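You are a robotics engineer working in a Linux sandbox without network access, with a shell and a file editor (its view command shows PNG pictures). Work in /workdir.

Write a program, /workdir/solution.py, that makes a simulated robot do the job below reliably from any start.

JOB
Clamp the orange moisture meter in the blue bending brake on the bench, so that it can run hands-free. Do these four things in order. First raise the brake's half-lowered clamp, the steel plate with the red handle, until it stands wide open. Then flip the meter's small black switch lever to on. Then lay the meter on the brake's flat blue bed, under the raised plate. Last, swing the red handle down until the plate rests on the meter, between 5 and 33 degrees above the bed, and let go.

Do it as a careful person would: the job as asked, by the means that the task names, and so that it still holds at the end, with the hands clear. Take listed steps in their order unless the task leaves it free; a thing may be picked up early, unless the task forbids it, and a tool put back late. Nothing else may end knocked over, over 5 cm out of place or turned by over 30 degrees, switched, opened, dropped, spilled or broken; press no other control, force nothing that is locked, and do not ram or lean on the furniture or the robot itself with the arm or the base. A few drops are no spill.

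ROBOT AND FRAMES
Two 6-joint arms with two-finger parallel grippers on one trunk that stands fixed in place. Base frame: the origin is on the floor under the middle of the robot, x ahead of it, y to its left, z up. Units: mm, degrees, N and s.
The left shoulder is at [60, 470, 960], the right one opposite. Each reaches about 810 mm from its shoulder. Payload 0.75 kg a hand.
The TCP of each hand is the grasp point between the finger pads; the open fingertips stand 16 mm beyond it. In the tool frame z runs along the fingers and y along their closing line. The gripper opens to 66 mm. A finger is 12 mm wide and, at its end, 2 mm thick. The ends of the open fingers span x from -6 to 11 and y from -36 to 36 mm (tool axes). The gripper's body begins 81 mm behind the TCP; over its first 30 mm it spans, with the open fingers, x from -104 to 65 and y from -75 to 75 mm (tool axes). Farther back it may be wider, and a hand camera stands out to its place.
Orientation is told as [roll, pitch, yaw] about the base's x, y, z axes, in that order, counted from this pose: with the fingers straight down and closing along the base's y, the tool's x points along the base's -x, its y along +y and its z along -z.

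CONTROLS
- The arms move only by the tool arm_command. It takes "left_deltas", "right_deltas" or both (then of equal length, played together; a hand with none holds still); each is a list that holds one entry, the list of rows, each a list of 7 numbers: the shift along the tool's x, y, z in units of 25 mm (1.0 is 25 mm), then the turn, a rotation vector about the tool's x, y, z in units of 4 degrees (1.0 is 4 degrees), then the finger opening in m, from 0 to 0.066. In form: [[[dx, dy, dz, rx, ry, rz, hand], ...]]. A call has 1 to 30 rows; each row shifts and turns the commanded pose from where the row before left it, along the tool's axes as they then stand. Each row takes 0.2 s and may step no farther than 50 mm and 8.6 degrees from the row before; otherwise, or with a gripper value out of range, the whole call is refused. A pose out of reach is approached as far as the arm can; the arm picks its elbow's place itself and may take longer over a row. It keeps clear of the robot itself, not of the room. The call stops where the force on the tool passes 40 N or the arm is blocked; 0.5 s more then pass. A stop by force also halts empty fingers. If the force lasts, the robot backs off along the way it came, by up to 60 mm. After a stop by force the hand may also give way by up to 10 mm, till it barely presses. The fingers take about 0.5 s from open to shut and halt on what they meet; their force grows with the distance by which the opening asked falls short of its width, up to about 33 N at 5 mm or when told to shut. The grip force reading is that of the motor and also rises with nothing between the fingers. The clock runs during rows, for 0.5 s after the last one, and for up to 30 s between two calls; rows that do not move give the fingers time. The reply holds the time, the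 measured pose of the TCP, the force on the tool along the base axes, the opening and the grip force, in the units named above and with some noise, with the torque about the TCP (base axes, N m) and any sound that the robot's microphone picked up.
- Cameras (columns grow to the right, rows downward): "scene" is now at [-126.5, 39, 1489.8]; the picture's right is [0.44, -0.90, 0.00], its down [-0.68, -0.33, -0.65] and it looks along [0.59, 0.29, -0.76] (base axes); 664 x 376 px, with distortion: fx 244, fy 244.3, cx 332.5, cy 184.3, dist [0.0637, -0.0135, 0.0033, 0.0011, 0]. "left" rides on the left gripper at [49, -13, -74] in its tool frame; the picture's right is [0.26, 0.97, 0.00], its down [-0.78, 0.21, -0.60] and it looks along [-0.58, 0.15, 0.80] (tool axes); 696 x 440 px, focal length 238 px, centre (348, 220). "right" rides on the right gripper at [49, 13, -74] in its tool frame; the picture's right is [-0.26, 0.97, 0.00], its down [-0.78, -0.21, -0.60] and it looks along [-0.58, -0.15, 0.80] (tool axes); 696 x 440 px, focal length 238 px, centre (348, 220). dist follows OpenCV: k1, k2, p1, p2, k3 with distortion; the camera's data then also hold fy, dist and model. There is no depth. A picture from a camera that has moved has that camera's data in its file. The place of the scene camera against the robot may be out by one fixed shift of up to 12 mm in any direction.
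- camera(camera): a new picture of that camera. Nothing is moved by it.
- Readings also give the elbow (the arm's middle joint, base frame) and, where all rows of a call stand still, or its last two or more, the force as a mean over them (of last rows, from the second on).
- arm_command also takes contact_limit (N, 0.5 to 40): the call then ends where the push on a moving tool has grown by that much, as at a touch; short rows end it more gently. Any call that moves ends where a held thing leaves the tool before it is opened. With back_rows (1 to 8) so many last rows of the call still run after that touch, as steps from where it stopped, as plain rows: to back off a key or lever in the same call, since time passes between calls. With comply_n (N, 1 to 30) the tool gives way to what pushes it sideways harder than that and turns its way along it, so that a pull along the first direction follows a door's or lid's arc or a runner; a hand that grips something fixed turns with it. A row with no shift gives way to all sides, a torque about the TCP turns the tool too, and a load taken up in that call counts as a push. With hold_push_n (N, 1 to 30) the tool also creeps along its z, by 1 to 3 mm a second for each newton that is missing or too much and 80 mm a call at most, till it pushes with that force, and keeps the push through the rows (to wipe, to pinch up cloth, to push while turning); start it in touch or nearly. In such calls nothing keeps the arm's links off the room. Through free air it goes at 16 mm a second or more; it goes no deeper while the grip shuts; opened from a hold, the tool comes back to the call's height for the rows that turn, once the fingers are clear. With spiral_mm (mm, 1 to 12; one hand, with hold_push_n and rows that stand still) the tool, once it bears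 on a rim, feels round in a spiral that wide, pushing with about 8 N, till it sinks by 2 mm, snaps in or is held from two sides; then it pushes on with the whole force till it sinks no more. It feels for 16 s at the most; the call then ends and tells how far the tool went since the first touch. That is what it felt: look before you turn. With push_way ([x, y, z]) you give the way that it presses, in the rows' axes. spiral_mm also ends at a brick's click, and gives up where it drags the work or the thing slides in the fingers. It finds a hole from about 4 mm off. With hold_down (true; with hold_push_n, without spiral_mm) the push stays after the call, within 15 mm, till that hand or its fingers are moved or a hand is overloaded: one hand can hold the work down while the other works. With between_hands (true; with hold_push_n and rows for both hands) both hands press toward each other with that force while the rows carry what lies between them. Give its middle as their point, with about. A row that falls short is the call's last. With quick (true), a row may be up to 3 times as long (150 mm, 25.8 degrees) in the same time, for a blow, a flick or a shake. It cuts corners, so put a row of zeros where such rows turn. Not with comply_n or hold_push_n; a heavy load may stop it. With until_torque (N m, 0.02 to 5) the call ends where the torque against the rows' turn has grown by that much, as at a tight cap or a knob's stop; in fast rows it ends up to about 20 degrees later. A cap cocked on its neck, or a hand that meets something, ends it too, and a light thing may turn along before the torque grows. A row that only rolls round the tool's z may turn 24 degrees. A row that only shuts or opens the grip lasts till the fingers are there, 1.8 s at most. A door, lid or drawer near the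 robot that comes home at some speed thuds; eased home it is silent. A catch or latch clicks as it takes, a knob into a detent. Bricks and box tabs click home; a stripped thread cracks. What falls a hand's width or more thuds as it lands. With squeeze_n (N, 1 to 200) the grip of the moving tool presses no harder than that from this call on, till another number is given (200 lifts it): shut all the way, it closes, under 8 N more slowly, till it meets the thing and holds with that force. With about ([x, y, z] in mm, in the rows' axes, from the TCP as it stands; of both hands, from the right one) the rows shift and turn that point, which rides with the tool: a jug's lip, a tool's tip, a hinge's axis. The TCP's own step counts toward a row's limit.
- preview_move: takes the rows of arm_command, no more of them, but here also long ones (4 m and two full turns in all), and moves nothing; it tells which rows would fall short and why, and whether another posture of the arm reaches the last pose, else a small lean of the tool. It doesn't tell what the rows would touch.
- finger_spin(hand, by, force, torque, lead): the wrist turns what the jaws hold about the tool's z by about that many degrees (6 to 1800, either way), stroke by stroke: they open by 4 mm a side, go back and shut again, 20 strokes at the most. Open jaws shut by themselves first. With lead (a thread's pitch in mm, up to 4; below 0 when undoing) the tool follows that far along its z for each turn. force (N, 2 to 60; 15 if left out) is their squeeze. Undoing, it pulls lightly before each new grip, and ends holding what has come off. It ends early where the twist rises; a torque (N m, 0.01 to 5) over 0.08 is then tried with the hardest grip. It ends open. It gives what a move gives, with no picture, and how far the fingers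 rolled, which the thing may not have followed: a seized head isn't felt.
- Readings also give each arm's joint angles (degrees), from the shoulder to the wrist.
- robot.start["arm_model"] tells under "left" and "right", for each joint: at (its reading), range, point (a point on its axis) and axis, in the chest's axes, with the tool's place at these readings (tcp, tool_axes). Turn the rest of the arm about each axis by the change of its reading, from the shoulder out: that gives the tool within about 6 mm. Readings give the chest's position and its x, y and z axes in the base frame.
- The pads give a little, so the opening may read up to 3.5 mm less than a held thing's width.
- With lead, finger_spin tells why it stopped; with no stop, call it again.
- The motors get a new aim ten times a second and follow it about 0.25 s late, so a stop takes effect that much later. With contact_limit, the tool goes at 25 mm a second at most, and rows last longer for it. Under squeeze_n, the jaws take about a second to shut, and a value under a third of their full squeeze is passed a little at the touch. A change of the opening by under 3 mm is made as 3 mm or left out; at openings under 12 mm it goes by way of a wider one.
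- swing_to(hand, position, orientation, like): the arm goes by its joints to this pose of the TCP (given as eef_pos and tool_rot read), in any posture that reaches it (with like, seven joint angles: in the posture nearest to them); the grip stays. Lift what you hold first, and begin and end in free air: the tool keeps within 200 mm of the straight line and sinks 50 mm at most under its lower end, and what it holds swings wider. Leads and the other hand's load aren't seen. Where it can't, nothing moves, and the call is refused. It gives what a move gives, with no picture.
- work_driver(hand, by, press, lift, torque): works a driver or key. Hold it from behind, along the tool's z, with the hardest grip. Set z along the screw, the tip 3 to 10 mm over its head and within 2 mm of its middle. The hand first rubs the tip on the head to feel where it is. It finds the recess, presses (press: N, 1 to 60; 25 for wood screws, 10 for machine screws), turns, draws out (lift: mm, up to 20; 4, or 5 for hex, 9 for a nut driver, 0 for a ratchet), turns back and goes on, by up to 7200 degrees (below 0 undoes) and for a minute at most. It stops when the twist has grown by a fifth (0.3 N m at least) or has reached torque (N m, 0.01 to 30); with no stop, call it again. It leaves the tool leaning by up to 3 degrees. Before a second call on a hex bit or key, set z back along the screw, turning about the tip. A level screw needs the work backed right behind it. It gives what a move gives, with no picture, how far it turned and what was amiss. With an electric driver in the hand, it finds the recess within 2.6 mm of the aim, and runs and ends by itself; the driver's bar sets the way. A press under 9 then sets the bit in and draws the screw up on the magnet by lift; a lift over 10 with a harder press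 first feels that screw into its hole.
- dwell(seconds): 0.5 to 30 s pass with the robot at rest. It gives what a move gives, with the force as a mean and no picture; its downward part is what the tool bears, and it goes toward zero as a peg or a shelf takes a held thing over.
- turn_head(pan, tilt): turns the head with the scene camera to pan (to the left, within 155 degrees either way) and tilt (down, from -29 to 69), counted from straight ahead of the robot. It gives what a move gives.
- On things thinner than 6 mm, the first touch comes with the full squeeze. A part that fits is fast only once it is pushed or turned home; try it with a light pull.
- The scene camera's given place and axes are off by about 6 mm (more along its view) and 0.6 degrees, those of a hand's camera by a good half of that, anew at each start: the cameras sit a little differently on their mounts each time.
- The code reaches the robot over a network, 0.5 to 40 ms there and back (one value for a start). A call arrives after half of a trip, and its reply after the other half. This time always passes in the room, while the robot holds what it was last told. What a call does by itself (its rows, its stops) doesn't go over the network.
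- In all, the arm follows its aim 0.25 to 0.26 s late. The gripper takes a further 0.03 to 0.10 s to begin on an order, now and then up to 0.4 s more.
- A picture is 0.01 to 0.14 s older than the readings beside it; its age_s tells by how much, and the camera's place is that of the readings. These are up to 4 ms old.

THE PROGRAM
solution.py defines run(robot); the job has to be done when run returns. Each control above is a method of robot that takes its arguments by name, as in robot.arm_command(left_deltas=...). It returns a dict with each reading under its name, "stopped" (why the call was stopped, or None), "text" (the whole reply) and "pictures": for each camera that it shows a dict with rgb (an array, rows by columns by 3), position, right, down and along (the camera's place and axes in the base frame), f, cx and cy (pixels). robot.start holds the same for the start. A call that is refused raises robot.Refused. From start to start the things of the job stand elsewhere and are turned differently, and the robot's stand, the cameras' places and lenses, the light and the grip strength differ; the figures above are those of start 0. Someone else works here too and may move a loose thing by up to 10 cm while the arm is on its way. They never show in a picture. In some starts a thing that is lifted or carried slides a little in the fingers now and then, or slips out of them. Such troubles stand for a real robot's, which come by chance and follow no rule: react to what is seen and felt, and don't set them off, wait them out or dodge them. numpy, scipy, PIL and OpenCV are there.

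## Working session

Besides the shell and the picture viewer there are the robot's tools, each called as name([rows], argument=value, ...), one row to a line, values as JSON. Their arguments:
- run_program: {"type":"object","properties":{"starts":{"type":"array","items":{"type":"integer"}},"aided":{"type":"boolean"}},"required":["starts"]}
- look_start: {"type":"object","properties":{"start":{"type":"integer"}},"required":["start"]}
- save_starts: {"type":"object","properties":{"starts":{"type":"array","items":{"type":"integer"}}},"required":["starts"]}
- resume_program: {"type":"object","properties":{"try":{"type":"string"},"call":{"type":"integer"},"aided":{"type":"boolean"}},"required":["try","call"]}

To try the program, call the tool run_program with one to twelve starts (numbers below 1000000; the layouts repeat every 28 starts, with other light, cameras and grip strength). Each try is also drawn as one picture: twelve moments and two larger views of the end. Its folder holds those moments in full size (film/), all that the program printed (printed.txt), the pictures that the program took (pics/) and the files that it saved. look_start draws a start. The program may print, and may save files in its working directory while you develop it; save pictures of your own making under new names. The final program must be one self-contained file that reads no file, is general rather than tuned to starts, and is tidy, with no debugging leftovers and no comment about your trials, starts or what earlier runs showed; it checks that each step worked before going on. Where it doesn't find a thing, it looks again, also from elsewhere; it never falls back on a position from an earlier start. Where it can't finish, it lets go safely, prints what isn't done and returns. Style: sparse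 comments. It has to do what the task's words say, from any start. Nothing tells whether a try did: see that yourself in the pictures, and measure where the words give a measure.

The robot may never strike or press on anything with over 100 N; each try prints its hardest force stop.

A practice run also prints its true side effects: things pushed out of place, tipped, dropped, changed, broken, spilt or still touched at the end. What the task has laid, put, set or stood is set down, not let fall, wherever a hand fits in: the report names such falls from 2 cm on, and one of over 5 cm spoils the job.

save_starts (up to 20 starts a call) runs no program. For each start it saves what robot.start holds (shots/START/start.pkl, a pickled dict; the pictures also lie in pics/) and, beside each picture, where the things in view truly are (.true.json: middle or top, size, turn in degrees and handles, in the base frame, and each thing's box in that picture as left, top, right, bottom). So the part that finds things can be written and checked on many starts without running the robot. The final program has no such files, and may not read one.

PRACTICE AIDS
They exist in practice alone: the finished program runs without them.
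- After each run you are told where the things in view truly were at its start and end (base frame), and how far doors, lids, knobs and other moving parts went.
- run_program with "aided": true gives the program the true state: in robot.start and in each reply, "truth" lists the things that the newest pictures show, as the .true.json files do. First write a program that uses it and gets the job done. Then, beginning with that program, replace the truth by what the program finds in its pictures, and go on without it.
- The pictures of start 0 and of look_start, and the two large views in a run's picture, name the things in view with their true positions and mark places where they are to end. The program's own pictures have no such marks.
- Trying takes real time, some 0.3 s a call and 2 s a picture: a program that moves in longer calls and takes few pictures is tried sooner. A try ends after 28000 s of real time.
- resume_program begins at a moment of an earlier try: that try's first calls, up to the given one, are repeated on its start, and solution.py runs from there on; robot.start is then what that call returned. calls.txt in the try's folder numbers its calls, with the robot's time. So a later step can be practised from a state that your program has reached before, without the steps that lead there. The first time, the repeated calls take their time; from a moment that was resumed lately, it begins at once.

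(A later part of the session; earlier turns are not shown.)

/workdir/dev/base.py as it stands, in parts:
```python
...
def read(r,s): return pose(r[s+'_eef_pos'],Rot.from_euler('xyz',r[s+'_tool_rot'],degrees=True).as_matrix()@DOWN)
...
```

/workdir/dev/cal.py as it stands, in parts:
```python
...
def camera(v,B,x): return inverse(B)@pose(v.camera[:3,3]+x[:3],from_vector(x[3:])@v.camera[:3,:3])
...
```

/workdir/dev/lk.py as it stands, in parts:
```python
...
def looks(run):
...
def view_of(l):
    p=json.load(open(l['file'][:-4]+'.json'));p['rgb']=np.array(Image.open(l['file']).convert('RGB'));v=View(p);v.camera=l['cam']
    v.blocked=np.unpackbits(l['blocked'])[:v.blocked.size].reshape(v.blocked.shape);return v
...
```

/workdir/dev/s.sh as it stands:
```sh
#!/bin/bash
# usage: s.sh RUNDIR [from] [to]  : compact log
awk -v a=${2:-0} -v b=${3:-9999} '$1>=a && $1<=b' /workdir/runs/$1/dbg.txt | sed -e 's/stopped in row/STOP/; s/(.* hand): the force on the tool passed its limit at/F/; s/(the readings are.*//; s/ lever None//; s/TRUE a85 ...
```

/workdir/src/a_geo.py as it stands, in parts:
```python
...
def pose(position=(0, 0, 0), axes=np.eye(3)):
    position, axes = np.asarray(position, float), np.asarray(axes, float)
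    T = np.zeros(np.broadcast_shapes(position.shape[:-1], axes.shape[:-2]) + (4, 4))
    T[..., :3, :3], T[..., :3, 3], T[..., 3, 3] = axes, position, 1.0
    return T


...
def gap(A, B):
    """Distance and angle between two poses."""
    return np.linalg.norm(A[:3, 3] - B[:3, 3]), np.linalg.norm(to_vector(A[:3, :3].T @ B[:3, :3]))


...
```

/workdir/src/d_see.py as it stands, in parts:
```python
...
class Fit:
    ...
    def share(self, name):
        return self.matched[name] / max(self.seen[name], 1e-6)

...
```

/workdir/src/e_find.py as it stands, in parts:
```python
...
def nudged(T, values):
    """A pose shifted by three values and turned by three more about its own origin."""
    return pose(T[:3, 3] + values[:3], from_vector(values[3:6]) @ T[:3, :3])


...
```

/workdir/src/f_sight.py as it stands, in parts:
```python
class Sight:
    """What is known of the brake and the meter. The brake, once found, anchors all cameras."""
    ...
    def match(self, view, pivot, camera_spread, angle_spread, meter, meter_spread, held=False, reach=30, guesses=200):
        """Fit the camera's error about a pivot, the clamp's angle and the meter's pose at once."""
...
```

```bash
cd /workdir; for s in 9 26 13; do echo "#### $s"; cat runs/010_start$s/printed.txt; dev/s.sh 010_start$s | grep -E '==|!!|STOP|heard|held' | cut -c1-200 | sed -e 's/\[[^]]*\] be/be/' | head -70; done
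```

```text
#### 9
2 == swing 85.0
24 == find_meter
25 == carry right g-10 t38 c+1 (-230.0,-145.0,0.0|0.0)
25 == take right g-10 t38 c+1
38 LOOK r held be 51/0.85 br 4/0.95 me 150/0.64 di 108/0.90 a85.3 (-191.0,-238.5,-1.0|-9.4) tcp [-0. -9.4 18.4] t38 off TRUE (-191.0,-237.4,0.0|-9.0) tilt0 sw-25
40 LOOK r held be 82/0.88 br 136/0.64 me 150/0.61 di 108/0.91 a85.3 (-213.8,-188.5,12.6|-3.9) tcp [-0.1 -9.4 18.3] t38 off TRUE (-213.5,-187.5,9.0|-4.0) tilt2 sw-25
42 LOOK r held be 58/0.58 br 124/0.70 me 150/0.68 di 108/0.86 a85.3 (-230.4,-144.3,9.2|-0.0) tcp [-0.1 -9.5 18.3] t38 off TRUE (-231.0,-144.5,13.0|0.0) tilt1 sw-25
42 == set_down right g-10 t38 c+1 (-230.0,-145.0,0.0|0.0)
44 LOOK r held be 25/0.73 br 105/0.66 me 148/0.67 di 107/0.87 a85.3 (-234.6,-144.1,9.5|0.8) tcp [-0. -9.5 18.3] t38 off TRUE (-231.9,-143.5,11.0|1.0) tilt1 sw-25
46 LOOK r held be 52/0.87 br 106/0.64 me 150/0.57 di 108/0.90 a85.3 (-228.8,-144.5,0.9|0.3) tcp [-0.1 -9.4 18.3] t38 off TRUE (-228.0,-144.5,0.0|0.0) tilt1 sw-25
46 == let_go right
51 == flip left g36 t-20 c-1 g-7 t23 c+1
51 == take left g36 t-20 c-1
65 LOOK l held be 59/0.94 br 87/0.67 me 95/0.66 di 90/0.85 a85.3 (-227.5,-145.5,0.3|0.0) tcp [-0. 36.8 20.3] t-20 off TRUE (-227.0,-144.5,0.0|0.0) tilt0 sw-25
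71 == stroke right g-7 t23 c+1
74 r n 22 t 140.6 at [339.1 48.7 916.7] F [ -7 -23 5] o 0.0 heard=click
80 LOOK l held be 57/0.95 br 87/0.65 me 96/0.67 di 88/0.85 a85.3 (-224.2,-144.6,0.2|0.8) tcp [-0.1 36.8 19.9] t-21 ON TRUE (-223.9,-143.5,0.0|1.0) tilt0 sw25
80 == let_go left
85 == carry right g-36 t44 c+1 (-50.0,-146.0,100.0|-25.0)
85 == take right g-36 t44 c+1
94 LOOK r held be 46/0.88 br 137/0.64 me 114/0.68 di 80/0.89 a85.3 (-224.4,-143.5,-2.0|1.0) tcp [ 0.1 -35.1 19.4] t43 ON TRUE (-222.9,-142.5,0.0|1.0) tilt0 sw25
96 LOOK r held be 103/0.87 br 233/0.60 me 116/0.63 di 78/0.88 a85.3 (-212.0,-151.1,35.3|-4.6) tcp [ 0.1 -34.9 19.6] t42 ON TRUE (-211.5,-150.5,31.0|-4.0) tilt2 sw25
98 LOOK r held be 96/0.75 br 211/0.75 me 116/0.61 di 78/0.82 a85.3 (-208.9,-137.1,88.4|-10.5) tcp [ 0. -34.8 19.5] t42 ON TRUE (-210.1,-137.4,88.0|-10.0) tilt0 sw25
100 LOOK r held be 91/0.83 br 200/0.77 me 111/0.70 di 81/0.89 a85.3 (-187.4,-154.8,119.9|-15.5) tcp [ -0. -35.2 19.5] t44 ON TRUE (-187.8,-154.2,118.0|-16.0) tilt1 sw25
102 LOOK r held be 91/0.88 br 139/0.77 me 112/0.78 di 81/0.90 a85.3 (-151.7,-183.8,128.0|-19.3) tcp [ -0.1 -35.3 19.6] t44 ON TRUE (-152.2,-184.1,126.0|-20.0) tilt1 sw25
104 LOOK r held be 87/0.88 br 244/0.73 me 112/0.87 di 81/0.82 a85.3 (-92.7,-162.8,132.0|-22.8) tcp [ -0. -35.2 19.4] t44 ON TRUE (-93.5,-162.0,129.0|-23.0) tilt1 sw25
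106 LOOK r held be 74/0.82 br 268/0.79 cl 21/0.54 me 112/0.89 di 81/0.84 a85.3 (-51.0,-143.7,127.6|-25.3) tcp [ -0. -35.2 19.3] t45 ON TRUE (-50.7,-143.9,125.0|-25.0) tilt2 
106 == set_down right g-36 t44 c+1 (-50.0,-146.0,100.0|-25.0)
109 LOOK r held be 69/0.84 br 244/0.82 cl 4/0.24 me 112/0.87 di 81/0.82 a85.3 (-50.8,-145.4,106.1|-25.1) tcp [ 0.1 -35.2 19.2] t45 ON TRUE (-50.7,-145.9,105.0|-25.0) tilt
111 LOOK r held be 63/0.88 br 238/0.81 cl 3/0.29 me 111/0.85 di 80/0.83 a85.3 (-48.7,-145.2,100.1|-25.6) tcp [ 0.1 -35.2 19.1] t45 ON TRUE (-48.8,-145.8,100.0|-26.0) tilt0
111 == let_go right
116 == lower_clamp
116 == swing 18.5
#### 26
Trying again: the hand's camera doesn't show the brake.
2 == swing 85.0
24 == find_meter
25 == flip left g36 t-10 c-1 g-15 t50 c+1
25 == take left g36 t-10 c-1
37 LOOK l held be 43/0.95 br 125/0.63 me 93/0.76 di 87/0.88 a85.0 (-216.0,-122.8,0.6|-5.0) tcp [-0. 37.2 20.8] t-11 off TRUE (-215.6,-122.5,0.0|-5.0) tilt0 sw-25
43 == stroke right g-15 t50 c+1
47 r n 3 t 95.3 at [366.4 23.8 906.5] F [-14 -27 1] o 0.0 heard=click
52 LOOK l held be 40/0.96 br 128/0.64 me 91/0.77 di 87/0.88 a85.0 (-212.2,-120.2,-0.1|-4.7) tcp [-0. 37.2 20.7] t-11 ON TRUE (-211.6,-119.5,0.0|-5.0) tilt0 sw25
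52 == let_go left
57 == carry right g-36 t38 c+1 (-60.0,-146.0,100.0|-25.0)
57 == take right g-36 t38 c+1
67 LOOK r held be 45/0.90 br 126/0.66 me 106/0.72 di 58/0.88 a85.0 (-210.1,-117.5,-0.6|-4.1) tcp [ -0. -36.9 19.1] t37 ON TRUE (-209.5,-118.5,0.0|-4.0) tilt0 sw25
69 LOOK r held be 90/0.74 br 242/0.62 me 105/0.72 di 56/0.85 a85.0 (-216.5,-124.6,52.3|-8.1) tcp [ -0.2 -36.6 19.2] t36 ON TRUE (-215.9,-124.4,51.0|-8.0) tilt1 sw25
71 LOOK r held be 101/0.83 br 112/0.73 me 105/0.70 di 56/0.85 a85.0 (-169.0,-132.4,127.0|-12.3) tcp [ -0.1 -36.6 19.2] t36 ON TRUE (-167.4,-132.4,126.0|-12.0) tilt1 sw25
73 LOOK r held be 96/0.89 br 147/0.76 me 105/0.86 di 58/0.64 a85.0 (-95.1,-138.7,134.8|-20.0) tcp [ -0. -36.7 19. ] t36 ON TRUE (-96.2,-139.1,132.0|-20.0) tilt1 sw25
75 LOOK r held be 93/0.86 br 159/0.80 me 105/0.91 di 58/0.64 a85.0 (-61.0,-145.1,128.9|-24.2) tcp [ -0. -36.8 18.9] t36 ON TRUE (-61.6,-144.9,127.0|-24.0) tilt1 sw25
75 == set_down right g-36 t38 c+1 (-60.0,-146.0,100.0|-25.0)
78 LOOK r held be 89/0.88 br 152/0.82 me 105/0.88 di 58/0.63 a85.0 (-57.7,-146.6,109.2|-25.0) tcp [ 0.1 -36.8 18.7] t37 ON TRUE (-57.7,-146.9,107.0|-25.0) tilt1 sw25
80 LOOK r held be 87/0.88 br 139/0.82 me 105/0.87 di 58/0.64 a85.0 (-60.7,-144.7,102.1|-24.5) tcp [ 0.1 -36.8 18.7] t37 ON TRUE (-60.6,-144.9,100.0|-24.0) tilt1 sw25
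80 == let_go right
85 == lower_clamp
85 == swing 18.75
92 !! swing Trouble("the hand's camera doesn't show the brake")
92 !! lower_clamp Trouble("the hand's camera doesn't show the brake")
94 == find_meter
95 == lower_clamp
95 == swing 18.75
#### 13
2 == swing 85.0
23 == find_meter
24 == carry left g36 t-44 c-1 (-140.0,-225.0,0.0|75.0)
24 == take left g36 t-44 c-1
34 LOOK l held be 37/0.62 br 64/0.63 me 109/0.67 di 86/0.82 a85.5 (-130.9,-215.3,-1.7|75.1) tcp [ 0.1 35.7 18.3] t-44 off TRUE (-131.7,-213.6,0.0|76.0) tilt0 sw-25
36 LOOK l held be 49/0.66 br 78/0.64 me 108/0.71 di 86/0.87 a85.5 (-140.3,-221.7,8.3|75.2) tcp [ 0.1 35.7 18.2] t-44 off TRUE (-140.7,-220.7,8.0|75.0) tilt2 sw-25
36 == set_down left g36 t-44 c-1 (-140.0,-225.0,0.0|75.0)
39 LOOK l held be 45/0.66 br 78/0.66 me 108/0.77 di 86/0.90 a85.5 (-139.6,-225.1,8.4|75.4) tcp [ 0. 35.7 18.2] t-44 off TRUE (-140.7,-224.7,7.0|75.0) tilt1 sw-25
41 LOOK l held be 37/0.65 br 69/0.60 me 108/0.76 di 86/0.89 a85.5 (-138.8,-225.1,1.5|75.0) tcp [ 0.1 35.8 18.3] t-44 off TRUE (-139.7,-224.7,0.0|75.0) tilt1 sw-25
41 == let_go left
46 == carry left g36 t-38 c-1 (-185.0,-225.0,0.0|75.0)
46 == take left g36 t-38 c-1
54 LOOK l held be 48/0.74 br 64/0.56 me 103/0.74 di 86/0.90 a85.5 (-137.9,-225.2,0.5|75.2) tcp [ 0.1 36.5 18.7] t-38 off TRUE (-138.7,-224.7,0.0|75.0) tilt0 sw-25
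56 LOOK l held be 64/0.75 br 93/0.65 me 102/0.76 di 87/0.88 a85.5 (-185.6,-220.4,9.8|75.8) tcp [ 0.1 36.5 18.8] t-38 off TRUE (-185.7,-219.7,8.0|75.0) tilt1 sw-25
56 == set_down left g36 t-38 c-1 (-185.0,-225.0,0.0|75.0)
58 LOOK l held be 61/0.78 br 79/0.63 me 102/0.78 di 87/0.85 a85.5 (-184.6,-225.7,5.6|75.3) tcp [ 0.1 36.5 18.7] t-38 off TRUE (-183.7,-224.7,5.0|75.0) tilt0 sw-25
60 LOOK l held be 60/0.77 br 72/0.57 me 102/0.79 di 87/0.86 a85.5 (-184.3,-224.2,0.8|75.8) tcp [ 0.1 36.5 18.7] t-38 off TRUE (-183.7,-223.7,0.0|75.0) tilt0 sw-25
60 == let_go left
65 == flip left g22 t-30 c-1 g-7 t23 c+1
65 == take left g22 t-30 c-1
73 LOOK l held be 60/0.79 br 82/0.54 me 114/0.71 di 90/0.90 a85.5 (-183.7,-223.7,0.7|75.3) tcp [-0.1 21.8 18.7] t-30 off TRUE (-182.7,-222.7,0.0|75.0) tilt0 sw-25
80 == stroke right g-7 t23 c+1
91 r n 2 t 145.3 at [471.1 -23.2 908.8] F [26 2 3] o 0.0 heard=click
97 LOOK l held be 60/0.79 br 78/0.51 me 114/0.72 di 91/0.89 a85.5 (-184.4,-225.3,0.5|75.1) tcp [-0.1 21.7 18.5] t-31 ON TRUE (-183.7,-223.7,0.0|75.0) tilt0 sw25
97 == let_go left
102 == carry left g-2 t-55 c-1 (-60.0,-146.0,100.0|60.0)
102 == take left g-2 t-55 c-1
109 LOOK l held be 43/0.62 br 81/0.56 me 113/0.63 di 108/0.84 a85.5 (-181.7,-223.7,0.6|75.4) tcp [ 0.1 -3.1 18.3] t-55 ON TRUE (-182.7,-223.7,0.0|75.0) tilt0 sw25
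111 LOOK l held be 27/0.48 br 72/0.75 me 114/0.67 di 108/0.85 a85.5 (-171.3,-238.4,62.0|65.3) tcp [ 0.1 -3.1 18.3] t-55 ON TRUE (-171.1,-238.7,61.0|65.0) tilt1 sw25
113 LOOK l held be 43/0.43 br 69/0.87 me 114/0.61 di 109/0.75 a85.5 (-153.2,-255.4,121.4|53.6) tcp [ 0. -3.1 18.4] t-55 ON TRUE (-153.7,-256.8,121.0|54.0) tilt2 sw25
115 LOOK l held be 32/0.50 br 202/0.71 me 114/0.68 di 108/0.80 a85.5 (-123.6,-226.9,131.3|56.7) tcp [ 0.1 -3.1 18.4] t-55 ON TRUE (-123.5,-226.5,128.0|57.0) tilt2 sw25
117 LOOK l held be 0/0.21 br 114/0.79 me 114/0.71 di 109/0.86 a85.5 (-87.4,-181.0,130.6|59.3) tcp [ 0. -3.1 18.3] t-55 ON TRUE (-87.4,-180.3,128.0|59.0) tilt1 sw25
119 LOOK l held be 4/0.23 br 133/0.64 me 114/0.79 di 108/0.80 a85.5 (-60.5,-144.5,129.7|60.4) tcp [ 0. -3.1 18.3] t-55 ON TRUE (-60.4,-145.2,128.0|60.0) tilt1 sw25
119 == set_down left g-2 t-55 c-1 (-60.0,-146.0,100.0|60.0)
121 LOOK l held be 22/0.50 br 115/0.71 me 114/0.76 di 108/0.76 a85.5 (-58.2,-145.1,104.4|60.2) tcp [ 0. -3.1 18.2] t-55 ON TRUE (-58.4,-145.2,103.0|60.0) tilt1 sw25
123 LOOK l held be 21/0.46 br 111/0.74 me 114/0.78 di 108/0.77 a85.5 (-59.6,-147.2,101.2|60.5) tcp [ 0. -3.1 18.2] t-55 ON TRUE (-59.4,-147.2,100.0|60.0) tilt0 sw25
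123 == let_go left
128 == lower_clamp
128 == swing 15.25
```

```bash
cd /workdir; cat dev/jl.py | head -40; cat dev/hdr.py; cat dev/build.py
```

```text
exec(open('hdr.py').read())
np.set_printoptions(precision=2,suppress=True,linewidth=200)
def joints(run,st):
    d=load(st);LOG=pickle.load(open(f'../runs/{run}/log.pkl','rb'));K={s:Kinematics(d,s) for s in SIDES};C={s:readpose(d,s) for s in SIDES};out=[]
    for i,(n,kw,r) in enumerate(LOG):
        if n!='arm_command': continue
        s='left' if 'left_deltas' in kw else 'right';A=[K[s].solve(C[s])[0]]
        for row in kw[s+'_deltas'][0]: C[s]=C[s]@pose(np.array(row[:3])*25,from_vector(np.array(row[3:6])*4));A.append(K[s].solve(C[s])[0])
        q=np.delete(r[s+'_joint angles'],2)
        if r['stopped']: C[s]=readpose(r,s)
        out.append((i+1,s,np.array(A),q,r))
    return out
if __name__=='__main__':
  for i,s,A,q,r in joints(sys.argv[1],int(sys.argv[2])): print(i,s[0],len(A)-1,r['time_s'],'q',q.round(1),'last',A[-1]-A[-2],'lag',q-A[-1])
import glob,pickle,sys,time,json
for f in sorted(glob.glob('/workdir/src/[a-z]_*.py')): exec(compile(open(f).read(),f,'exec'))
from tools import load,truth,loadpic,zoom,Image,ImageDraw
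from scipy.optimize import least_squares
np.set_printoptions(precision=1,suppress=True,linewidth=170)
def readpose(r,s): return pose(r[s+'_eef_pos'],Rotation.from_euler('xyz',r[s+'_tool_rot'],degrees=True).as_matrix()@DOWN)
def show(v,px,box=None,size=(600,400),gamma=.7,text=''):
    if box is None:
        lo,hi=px.min(0)-12,px.max(0)+12;c=(lo+hi)/2;w=max(hi[0]-lo[0],(hi[1]-lo[1])*size[0]/size[1]);h=w*size[1]/size[0];box=(int(c[0]-w/2),int(c[1]-h/2),int(c[0]+w/2),int(c[1]+h/2))
    im=Image.fromarray((255*(v.rgb/255)**gamma).astype('uint8')).crop(box).resize(size,Image.BICUBIC);dr=ImageDraw.Draw(im);k=np.array(size)/[box[2]-box[0],box[3]-box[1]]
    for a in (px+.5-box[:2])*k: dr.rectangle([*(a-.6),*(a+.6)],fill='lime')
    dr.text((3,3),text,fill='yellow');return im
def grid(ims,cols,name='z'):
    w,h=ims[0].size;out=Image.new('RGB',(w*cols,h*((len(ims)+cols-1)//cols)))
    for i,im in enumerate(ims): out.paste(im,(i%cols*w,i//cols*h))
    out.save(f'/workdir/pics/{name}.png')
import sys,glob
src=''.join(open(f).read() for f in sorted(glob.glob('/workdir/src/[a-z]_*.py')))
for f in sys.argv[1:]: src+='\n\n'+open(f).read()
open('/workdir/solution.py','w').write(src)
```

```bash
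cd /workdir/dev; python3 jl.py 010_start22 22 | awk '$1>=27 && $1<=44'; echo; python3 jl.py 010_start6 6 | awk '$1>=49 && $1<=67'
```

```text
27 r 30 71.1 q [  49.8    3.1  106.5  -25.9   40.9 -113.4] last [ 0.68  1.34 -0.08 -0.7  -1.62 -3.04] lag [-0.02 -0.42  0.75 -0.62  0.62  0.32]
28 r 8 73.2 q [  54.1   13.   105.4  -30.5   29.4 -135.2] last [0. 0. 0. 0. 0. 0.] lag [-0.31 -0.1   0.59 -0.57  0.22  0.17]
30 r 7 75.5 q [  54.7   19.8  102.2  -33.    25.9 -133.8] last [0. 0. 0. 0. 0. 0.] lag [-0.12 -0.05  0.35 -0.17  0.95 -0.26]
32 r 9 78.1 q [  52.5   23.    99.5  -35.6   21.6 -130.6] last [-0.12  0.56 -0.26 -0.31 -0.36  0.32] lag [ 0.23 -1.93 -0.15 -0.09  0.03  0.11]
33 r 11 80.8 q [  56.    14.1  106.9  -31.5   27.8 -134.1] last [0. 0. 0. 0. 0. 0.] lag [-0.28  2.12 -0.18 -0.69 -0.35  0.18]
34 r 30 87.5 q [ 35.  -32.2 108.7 -10.6  78.5 -39.9] last [-0.93 -1.18  0.1   0.93  1.79  3.3 ] lag [ 0.8   0.84 -0.35 -0.8  -0.08  0.09]
35 r 13 90.7 q [ 24.8 -46.8 110.1   0.   99.8   0.6] last [0. 0. 0. 0. 0. 0.] lag [ 0.79  0.4  -0.21 -0.71 -0.42  0.17]
37 r 30 99.7 q [  47.9    6.1   95.4  -12.    52.7 -123.7] last [ 0.63  1.42 -0.36 -0.33 -1.3  -3.34] lag [ 0.04 -0.26  0.43 -0.62  0.49  0.74]
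38 r 10 102.2 q [  53.2   19.1   92.2  -15.    40.9 -154.2] last [0. 0. 0. 0. 0. 0.] lag [-0.15 -0.21  0.91 -0.81  0.15  0.58]
40 r 7 104.6 q [  51.3   26.7   87.7  -14.4   37.7 -154.2] last [0. 0. 0. 0. 0. 0.] lag [ 0.3   0.06  0.61 -0.94  0.21  0.34]
41 r 2 105.5 q [  52.2   26.7   87.8  -14.8   37.6 -153.8] last [0. 0. 0. 0. 0. 0.] lag [-0.05  0.59 -0.26 -0.76  0.18  0.5 ]
43 r 6 107.5 q [  51.4   30.4   86.6  -15.1   34.7 -153.5] last [-0.1   0.61 -0.19 -0.09 -0.54  0.09] lag [ 0.13  0.09  0.39 -0.66  0.53  0.21]
44 r 5 109.3 q [  51.3   30.6   86.2  -14.8   34.8 -153.8] last [0. 0. 0. 0. 0. 0.] lag [ 0.03  0.29 -0.01 -0.36  0.63 -0.09]

49 r 30 105.8 q [38.3 42.8 47.3 28.3 92.6 80.4] last [ 0.43  3.   -2.12  0.97 -0.23  2.67] lag [-0.06  0.06  0.01 -0.96  0.54  0.11]
50 r 2 106.7 q [38.7 46.3 44.3 29.4 92.5 83.2] last [0. 0. 0. 0. 0. 0.] lag [-0.09  0.55 -0.87 -0.83  0.66  0.24]
52 r 9 109.2 q [43.6 46.9 53.6 27.2 78.7 83.2] last [0. 0. 0. 0. 0. 0.] lag [-0.23  1.6  -0.9  -0.22  0.58 -0.16]
53 r 2 110.1 q [43.8 46.9 54.9 27.  78.6 83.7] last [0. 0. 0. 0. 0. 0.] lag [-0.18  2.65 -0.46 -0.37  0.41 -0.04]
54 r 2 111.0 q [43.9 46.1 54.1 26.7 79.1 83.9] last [0. 0. 0. 0. 0. 0.] lag [-0.03  2.89 -0.41 -0.82  0.27  0.27]
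56 r 4 112.5 q [45.3 47.  54.1 26.8 76.8 83.9] last [ 0.36  0.58 -0.04 -0.07 -0.48  0.02] lag [-0.12  0.24 -0.57 -0.39  0.45  0.14]
57 r 8 114.6 q [41.3 45.7 45.4 25.9 88.3 85.1] last [0. 0. 0. 0. 0. 0.] lag [ 0.16  0.97 -0.5  -0.65  0.22  0.06]
58 r 30 121.2 q [ 25.5 -47.2 110.2   0.5  99.4   0.1] last [-0.47 -3.03  2.16 -0.89  0.39 -2.77] lag [ 0.21  0.82 -0.48 -0.02 -0.28  0.08]
59 r 1 121.8 q [ 25.5 -47.3 110.2   0.5  99.5   0.1] last [0. 0. 0. 0. 0. 0.] lag [ 0.21  0.72 -0.48 -0.02 -0.18  0.08]
61 r 30 131.2 q [36.6 42.5 49.1 33.2 90.3 75.3] last [ 0.37  3.01 -2.04  1.09 -0.31  2.51] lag [ 0.    0.59 -0.79 -0.86  0.51  0.21]
62 r 3 132.3 q [37.2 48.1 45.8 35.3 89.4 80.1] last [0. 0. 0. 0. 0. 0.] lag [-0.13  0.16 -0.01 -0.95  0.22 -0.  ]
64 r 7 134.4 q [40.8 48.6 52.4 35.9 82.  79.4] last [0. 0. 0. 0. 0. 0.] lag [-0.07  0.1  -0.52 -1.12  0.19  0.11]
66 r 5 136.2 q [42.4 49.9 55.1 36.5 78.2 78.6] last [ 0.36  0.36  0.47  0.12 -0.78 -0.21] lag [-0.17  0.08 -0.64 -0.98  0.33  0.29]
67 r 5 137.9 q [42.4 50.  55.2 36.7 78.2 78.4] last [0. 0. 0. 0. 0. 0.] lag [-0.17  0.18 -0.54 -0.78  0.33  0.09]
```

```bash
cd /workdir/dev; cat lk.py; cat p1.py; ls ../shots | tr '\n' ' '; ls ../runs/010_start22/pics | head -8; nproc
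```

```text
exec(open('/workdir/dev/hdr.py').read())
import os,re
def looks(run):
    d=f'/workdir/runs/{run}';LOG=pickle.load(open(d+'/log.pkl','rb'));L=pickle.load(open(d+'/looks.pkl','rb'))
    cams=[i+1 for i,x in enumerate(LOG) if x[0]=='camera'];files=sorted(f for f in glob.glob(d+'/pics/*.png') if not os.path.basename(f).startswith('000'))
    assert len(cams)==len(files),(len(cams),len(files))
    out=[]
    for i,side,cam,meter,clear,brake,angle,blocked,sw,*rest in L:
        f=files[cams.index(i)];T={t['name']:t for t in LOG[i-1][2].get('truth') or []}
        out.append(dict(run=run,i=i,side=side,cam=cam,meter=meter,clear=clear,brake=brake,angle=angle,blocked=blocked,file=f,T=T))
    return out
def view_of(l):
    p=json.load(open(l['file'][:-4]+'.json'));p['rgb']=np.array(Image.open(l['file']).convert('RGB'));v=View(p);v.camera=l['cam']
    v.blocked=np.unpackbits(l['blocked'])[:v.blocked.size].reshape(v.blocked.shape);return v
RUNS=['008_start0']+['009_start%d'%s for s in(1,2,3,8,9)]
exec(open('hdr.py').read())
def tmeter(T):
    m=T['moisture meter'];M=flat_pose(*m['centre'][:2],m['foot_top_z'][0],m['yaw']);return M@pose([0,-6.5,0])
ims=[]
for s in range(28):
    d=load(s);T=truth(s);v=View(d['pictures']['scene']);t0=time.time()
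    B,a,sc=search_brake(v);t1=time.time()
    f=Fit(v,{k:OUTLINES[k] for k in('brake','clamp')},{k:SOLIDS[k] for k in('brake','clamp')},lambda x:(v.camera,{'brake':slid(B,x),'clamp':slid(B,x)@clamp_frame(x[4])}),[0,0,0,0,a],[10,10,5,4,5],12,150);t2=time.time()
    B2=slid(B,f.values);c=search_meter(v,B2);t3=time.time();M=tmeter(T)
    piv=np.array(T['flashing brake clamp']['pivot'])-[0,0,121]
    fs=[Fit(v,{'meter':OUTLINES['meter']},{'brake':SOLIDS['brake'],'meter':SOLIDS['meter']},lambda x:(v.camera,{'brake':B2,'meter':slid(m,x)}),np.zeros(4),[5,5,.5,6],6,40) for _,m in c]
    print(s,'%.2f'%sc,B[:3,3]-piv,round(yaw_of(B)),a,'->',B2[:3,3]-piv,f.values[4:],'%.1f %.2f %.2f'%(yaw_of(B2),f.share('brake'),f.share('clamp')),'|',*[('%.2f'%q,(slid(m,g.values)[:3,3]-M[:3,3]).round().tolist(),round(wrap(yaw_of(slid(m,g.values))-yaw_of(M))),'%.2f/%d'%(g.share('meter'),g.seen['meter'])) for (q,m),g in list(zip(c,fs))[:2]])
    ims.append(show(v,np.r_[f.pixels,fs[0].pixels],size=(270,300),text=str(s)))
print(t1-t0,t2-t1,t3-t2);grid(ims,7)
0 1 10 11 12 13 14 15 16 17 18 19 2 20 21 22 23 24 25 26 27 3 4 5 6 7 8 9 000_left.json
000_left.png
000_right.json
000_right.png
000_scene.json
000_scene.png
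001_scene.json
001_scene.png
2
```

View /workdir/runs/010_start22/fit_158_left.jpg

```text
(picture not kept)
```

```bash
cd /workdir/dev; cat > wr.py <<'E'
exec(open('lk.py').read())
rng=np.random.default_rng(1)
res=[]
for run in ['010_start%d'%s for s in(22,26,6,7,9,13)]+['009_start1','009_start8']:
    L=[l for l in looks(run) if l['side']=='left' and l['cam'][2,3]>1040 and l['cam'][1,3]>80]
    for l in L[::2]:
        v=view_of(l);S=Sight(None);S.brake=l['brake'];S.angle=l['angle']
        for k in range(3):
            e=rng.normal(size=6)*np.r_[[22]*3,[5]*3]
            v.camera=nudged(l['cam'],e)
            f=S.match(v,v.camera[:3,3]+60*v.camera[:3,2],(8,2),2,None,np.ones(6))
            d,a=gap(f.camera,l['cam']);res.append((d,a,f.share('brake'),f.share('clamp'),f.seen['brake'],f.seen['clamp']))
res=np.array(res);np.set_printoptions(precision=2)
bad=res[res[:,0]>8];print(len(res),len(bad));print(bad[np.argsort(-np.minimum(bad[:,2],bad[:,3]))[:15]])
good=res[res[:,0]<4];print(good[np.argsort(np.minimum(good[:,2],good[:,3]))[:10]])
E
python3 wr.py
```

```text
99 84
[[ 23.16   1.45   0.47   0.51 423.74 209.59]
 [ 20.6    6.9    0.45   0.56 279.01 204.97]
 [ 10.88   3.22   0.45   0.46 365.98 226.76]
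 [  8.11   3.03   0.44   0.61 315.43 220.02]
 [ 17.46   5.24   0.43   0.57 385.79 264.28]
 [ 12.54   1.58   0.57   0.43 377.43 210.23]
 [ 38.39   1.62   0.42   0.4  460.55 167.68]
 [ 13.65   2.5    0.54   0.38 396.14 223.95]
 [ 17.14   2.64   0.49   0.36 380.42 218.71]
 [ 16.1    0.3    0.39   0.36 362.26 288.84]
 [ 37.65   2.31   0.43   0.36 461.44 175.18]
 [ 19.61   5.46   0.41   0.34 422.53 184.13]
 [ 48.37   6.39   0.38   0.34 499.2  130.24]
 [ 14.84   0.52   0.33   0.4  385.24 269.05]
 [  9.36   0.79   0.6    0.32 335.   249.61]]
[[  0.25   0.05   0.67   0.   487.38   0.  ]
 [  0.2    0.03   0.67   0.   487.67   0.  ]
 [  0.64   0.15   0.52   0.6  353.66 214.91]
 [  1.     0.3    0.54   0.61 330.21 216.4 ]
 [  0.51   0.07   0.65   0.55 390.56 277.7 ]
 [  1.81   0.26   0.68   0.58 347.67 263.52]
 [  0.04   0.01   0.74   0.6  354.36 276.81]
 [  0.07   0.01   0.67   0.6  351.68 261.32]
 [  0.12   0.03   0.74   0.61 354.07 277.01]
 [  0.59   0.1    0.66   0.61 353.16 261.35]]
```

```bash
cd /workdir/dev; cat > wr.py <<'E'
exec(open('lk.py').read())
rng=np.random.default_rng(1)
res=[];T=np.zeros(2)
for run in ['010_start%d'%s for s in(22,26,6,7,9,13)]+['009_start1','009_start8']:
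    A=[l for l in looks(run)]
    L=[l for k,l in enumerate(A) if l['side']=='left' and l['cam'][2,3]>1040 and l['cam'][1,3]>80 and (k==0 or l['i']-A[k-1]['i']>3) and k+1<len(A) and A[k+1]['i']-l['i']<4 and A[k+1]['side']=='left']
    for l in L:
        v=view_of(l);S=Sight(None);S.brake=l['brake'];S.angle=l['angle']
        tool=l['cam'][:3,3]+80*l['cam'][:3,2]+35*l['cam'][:3,1]
        for k in range(5):
            e=rng.normal(size=6)*np.r_[[9]*3,[2.5]*3]
            v.camera=nudged(pose(tool),e)@pose(-tool)@l['cam'];row=[]
            for j,(sp,re_,g) in enumerate((((10,2.5),30,200),((16,4),66,968))):
                t=time.time();f=S.match(v,tool+e[:3],sp,2,l['meter'],(4,4,.3,.1,.1,3),False,re_,g);T[j]+=time.time()-t
                d,a=gap(f.camera,l['cam']);row+=[d,f.score,f.share('brake'),f.share('clamp')]
            res.append(row)
res=np.array(res);np.set_printoptions(precision=2);print(len(res),T/len(res))
print(res[(res[:,0]>6)|(res[:,4]>6)])
E
python3 wr.py
```

```text
60 [0.33 1.36]
[[ 14.64 123.38   0.42   0.42   0.22 184.11   0.67   0.61]
 [ 15.54 102.77   0.51   0.42   6.37 121.47   0.5    0.56]
 [  6.26 120.59   0.5    0.56   9.16 108.86   0.5    0.51]
 [ 19.32 100.19   0.59   0.3    9.18  99.43   0.46   0.42]
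 [ 47.03 111.62   0.4    0.28   0.03 207.45   0.71   0.61]
 [ 25.76 101.47   0.36   0.53  21.46 121.09   0.65   0.36]
 [ 19.38 112.46   0.6    0.33  18.05 107.04   0.6    0.27]
 [ 24.5  122.52   0.69   0.     0.05 199.18   0.81   0.  ]]
```

```bash
cd /workdir/dev; cat > wr.py <<'E'
exec(open('lk.py').read())
rng=np.random.default_rng(1)
res=[];T=0
for run in ['010_start%d'%s for s in(22,26,6,7,9,13)]+['009_start1','009_start8']:
    A=[l for l in looks(run)]
    L=[l for k,l in enumerate(A) if l['side']=='left' and l['cam'][2,3]>1040 and l['cam'][1,3]>80 and (k==0 or l['i']-A[k-1]['i']>3) and k+1<len(A) and A[k+1]['i']-l['i']<4 and A[k+1]['side']=='left']
    for l in L:
        v=view_of(l);S=Sight(None);S.brake=l['brake'];S.angle=l['angle']
        tool=l['cam'][:3,3]+80*l['cam'][:3,2]+35*l['cam'][:3,1]
        for k in range(10):
            e=rng.normal(size=6)*np.r_[[9]*3,[2.5]*3]
            cam=nudged(pose(tool),e)@pose(-tool)@l['cam'];row=[];r2=np.random.default_rng(0);piv=tool+e[:3];fits=[];best=cam
            for j in range(9):
                v.camera=nudged(pose(piv),(j>0)*.7*r2.normal(size=6)*np.repeat((10,2.5),3))@pose(-piv)@best
                t=time.time();f=S.match(v,piv,(10,2.5),2,l['meter'],(4,4,.3,.1,.1,3),False,36,300);T+=time.time()-t
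                fits.append(f);f=max(fits,key=lambda f:f.score);best=f.camera
                if f.share('brake')>.5 and f.share('clamp')>.5: break
            d,a=gap(f.camera,l['cam']);res.append([l['i'],j,d,a,f.score,f.share('brake'),f.share('clamp'),f.seen['clamp']])
res=np.array(res);np.set_printoptions(precision=2);print(len(res),T/len(res))
print(res[(res[:,2]>4)|(res[:,1]>0)])
E
python3 wr.py
```

```text
120 0.6974139670530956
[[  7.     1.     0.05   0.   184.92   0.67   0.6  261.32]
 [163.     1.     0.33   0.05 136.84   0.55   0.59 216.37]
 [  7.     1.     0.08   0.02 198.28   0.74   0.61 276.93]
 [ 89.     1.     0.05   0.01 145.95   0.55   0.68 213.31]
 [ 89.     1.     0.14   0.03 142.71   0.53   0.68 215.35]
 [ 89.     1.     0.12   0.02 146.15   0.55   0.68 213.29]
 [ 89.     0.     8.38   2.67 130.77   0.56   0.57 219.75]
 [159.     1.     0.07   0.01 160.17   0.59   0.6  201.12]
 [159.     2.     0.57   0.09 159.01   0.59   0.6  200.95]
 [159.     1.     2.3    0.2  155.67   0.52   0.66 201.75]
 [128.     8.     0.06   0.02 202.03   0.81   0.     0.  ]
 [128.     8.     0.07   0.02 202.17   0.81   0.     0.  ]
 [128.     8.     0.06   0.02 201.68   0.82   0.     0.  ]
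 [128.     8.     0.06   0.02 201.77   0.81   0.     0.  ]
 [128.     8.     0.06   0.02 201.9    0.81   0.     0.  ]
 [128.     8.     0.05   0.02 201.68   0.81   0.     0.  ]
 [128.     8.     0.08   0.02 202.     0.81   0.     0.  ]
 [128.     8.     0.06   0.02 201.84   0.81   0.     0.  ]
 [128.     8.     0.06   0.02 201.88   0.81   0.     0.  ]
 [128.     8.     0.06   0.02 201.79   0.81   0.     0.  ]
 [  5.     1.     0.25   0.08 198.26   0.76   0.63 264.1 ]
 [  5.     1.     0.26   0.08 200.55   0.76   0.63 264.07]
 [  5.     1.     0.21   0.07 201.89   0.76   0.63 264.1 ]]
```

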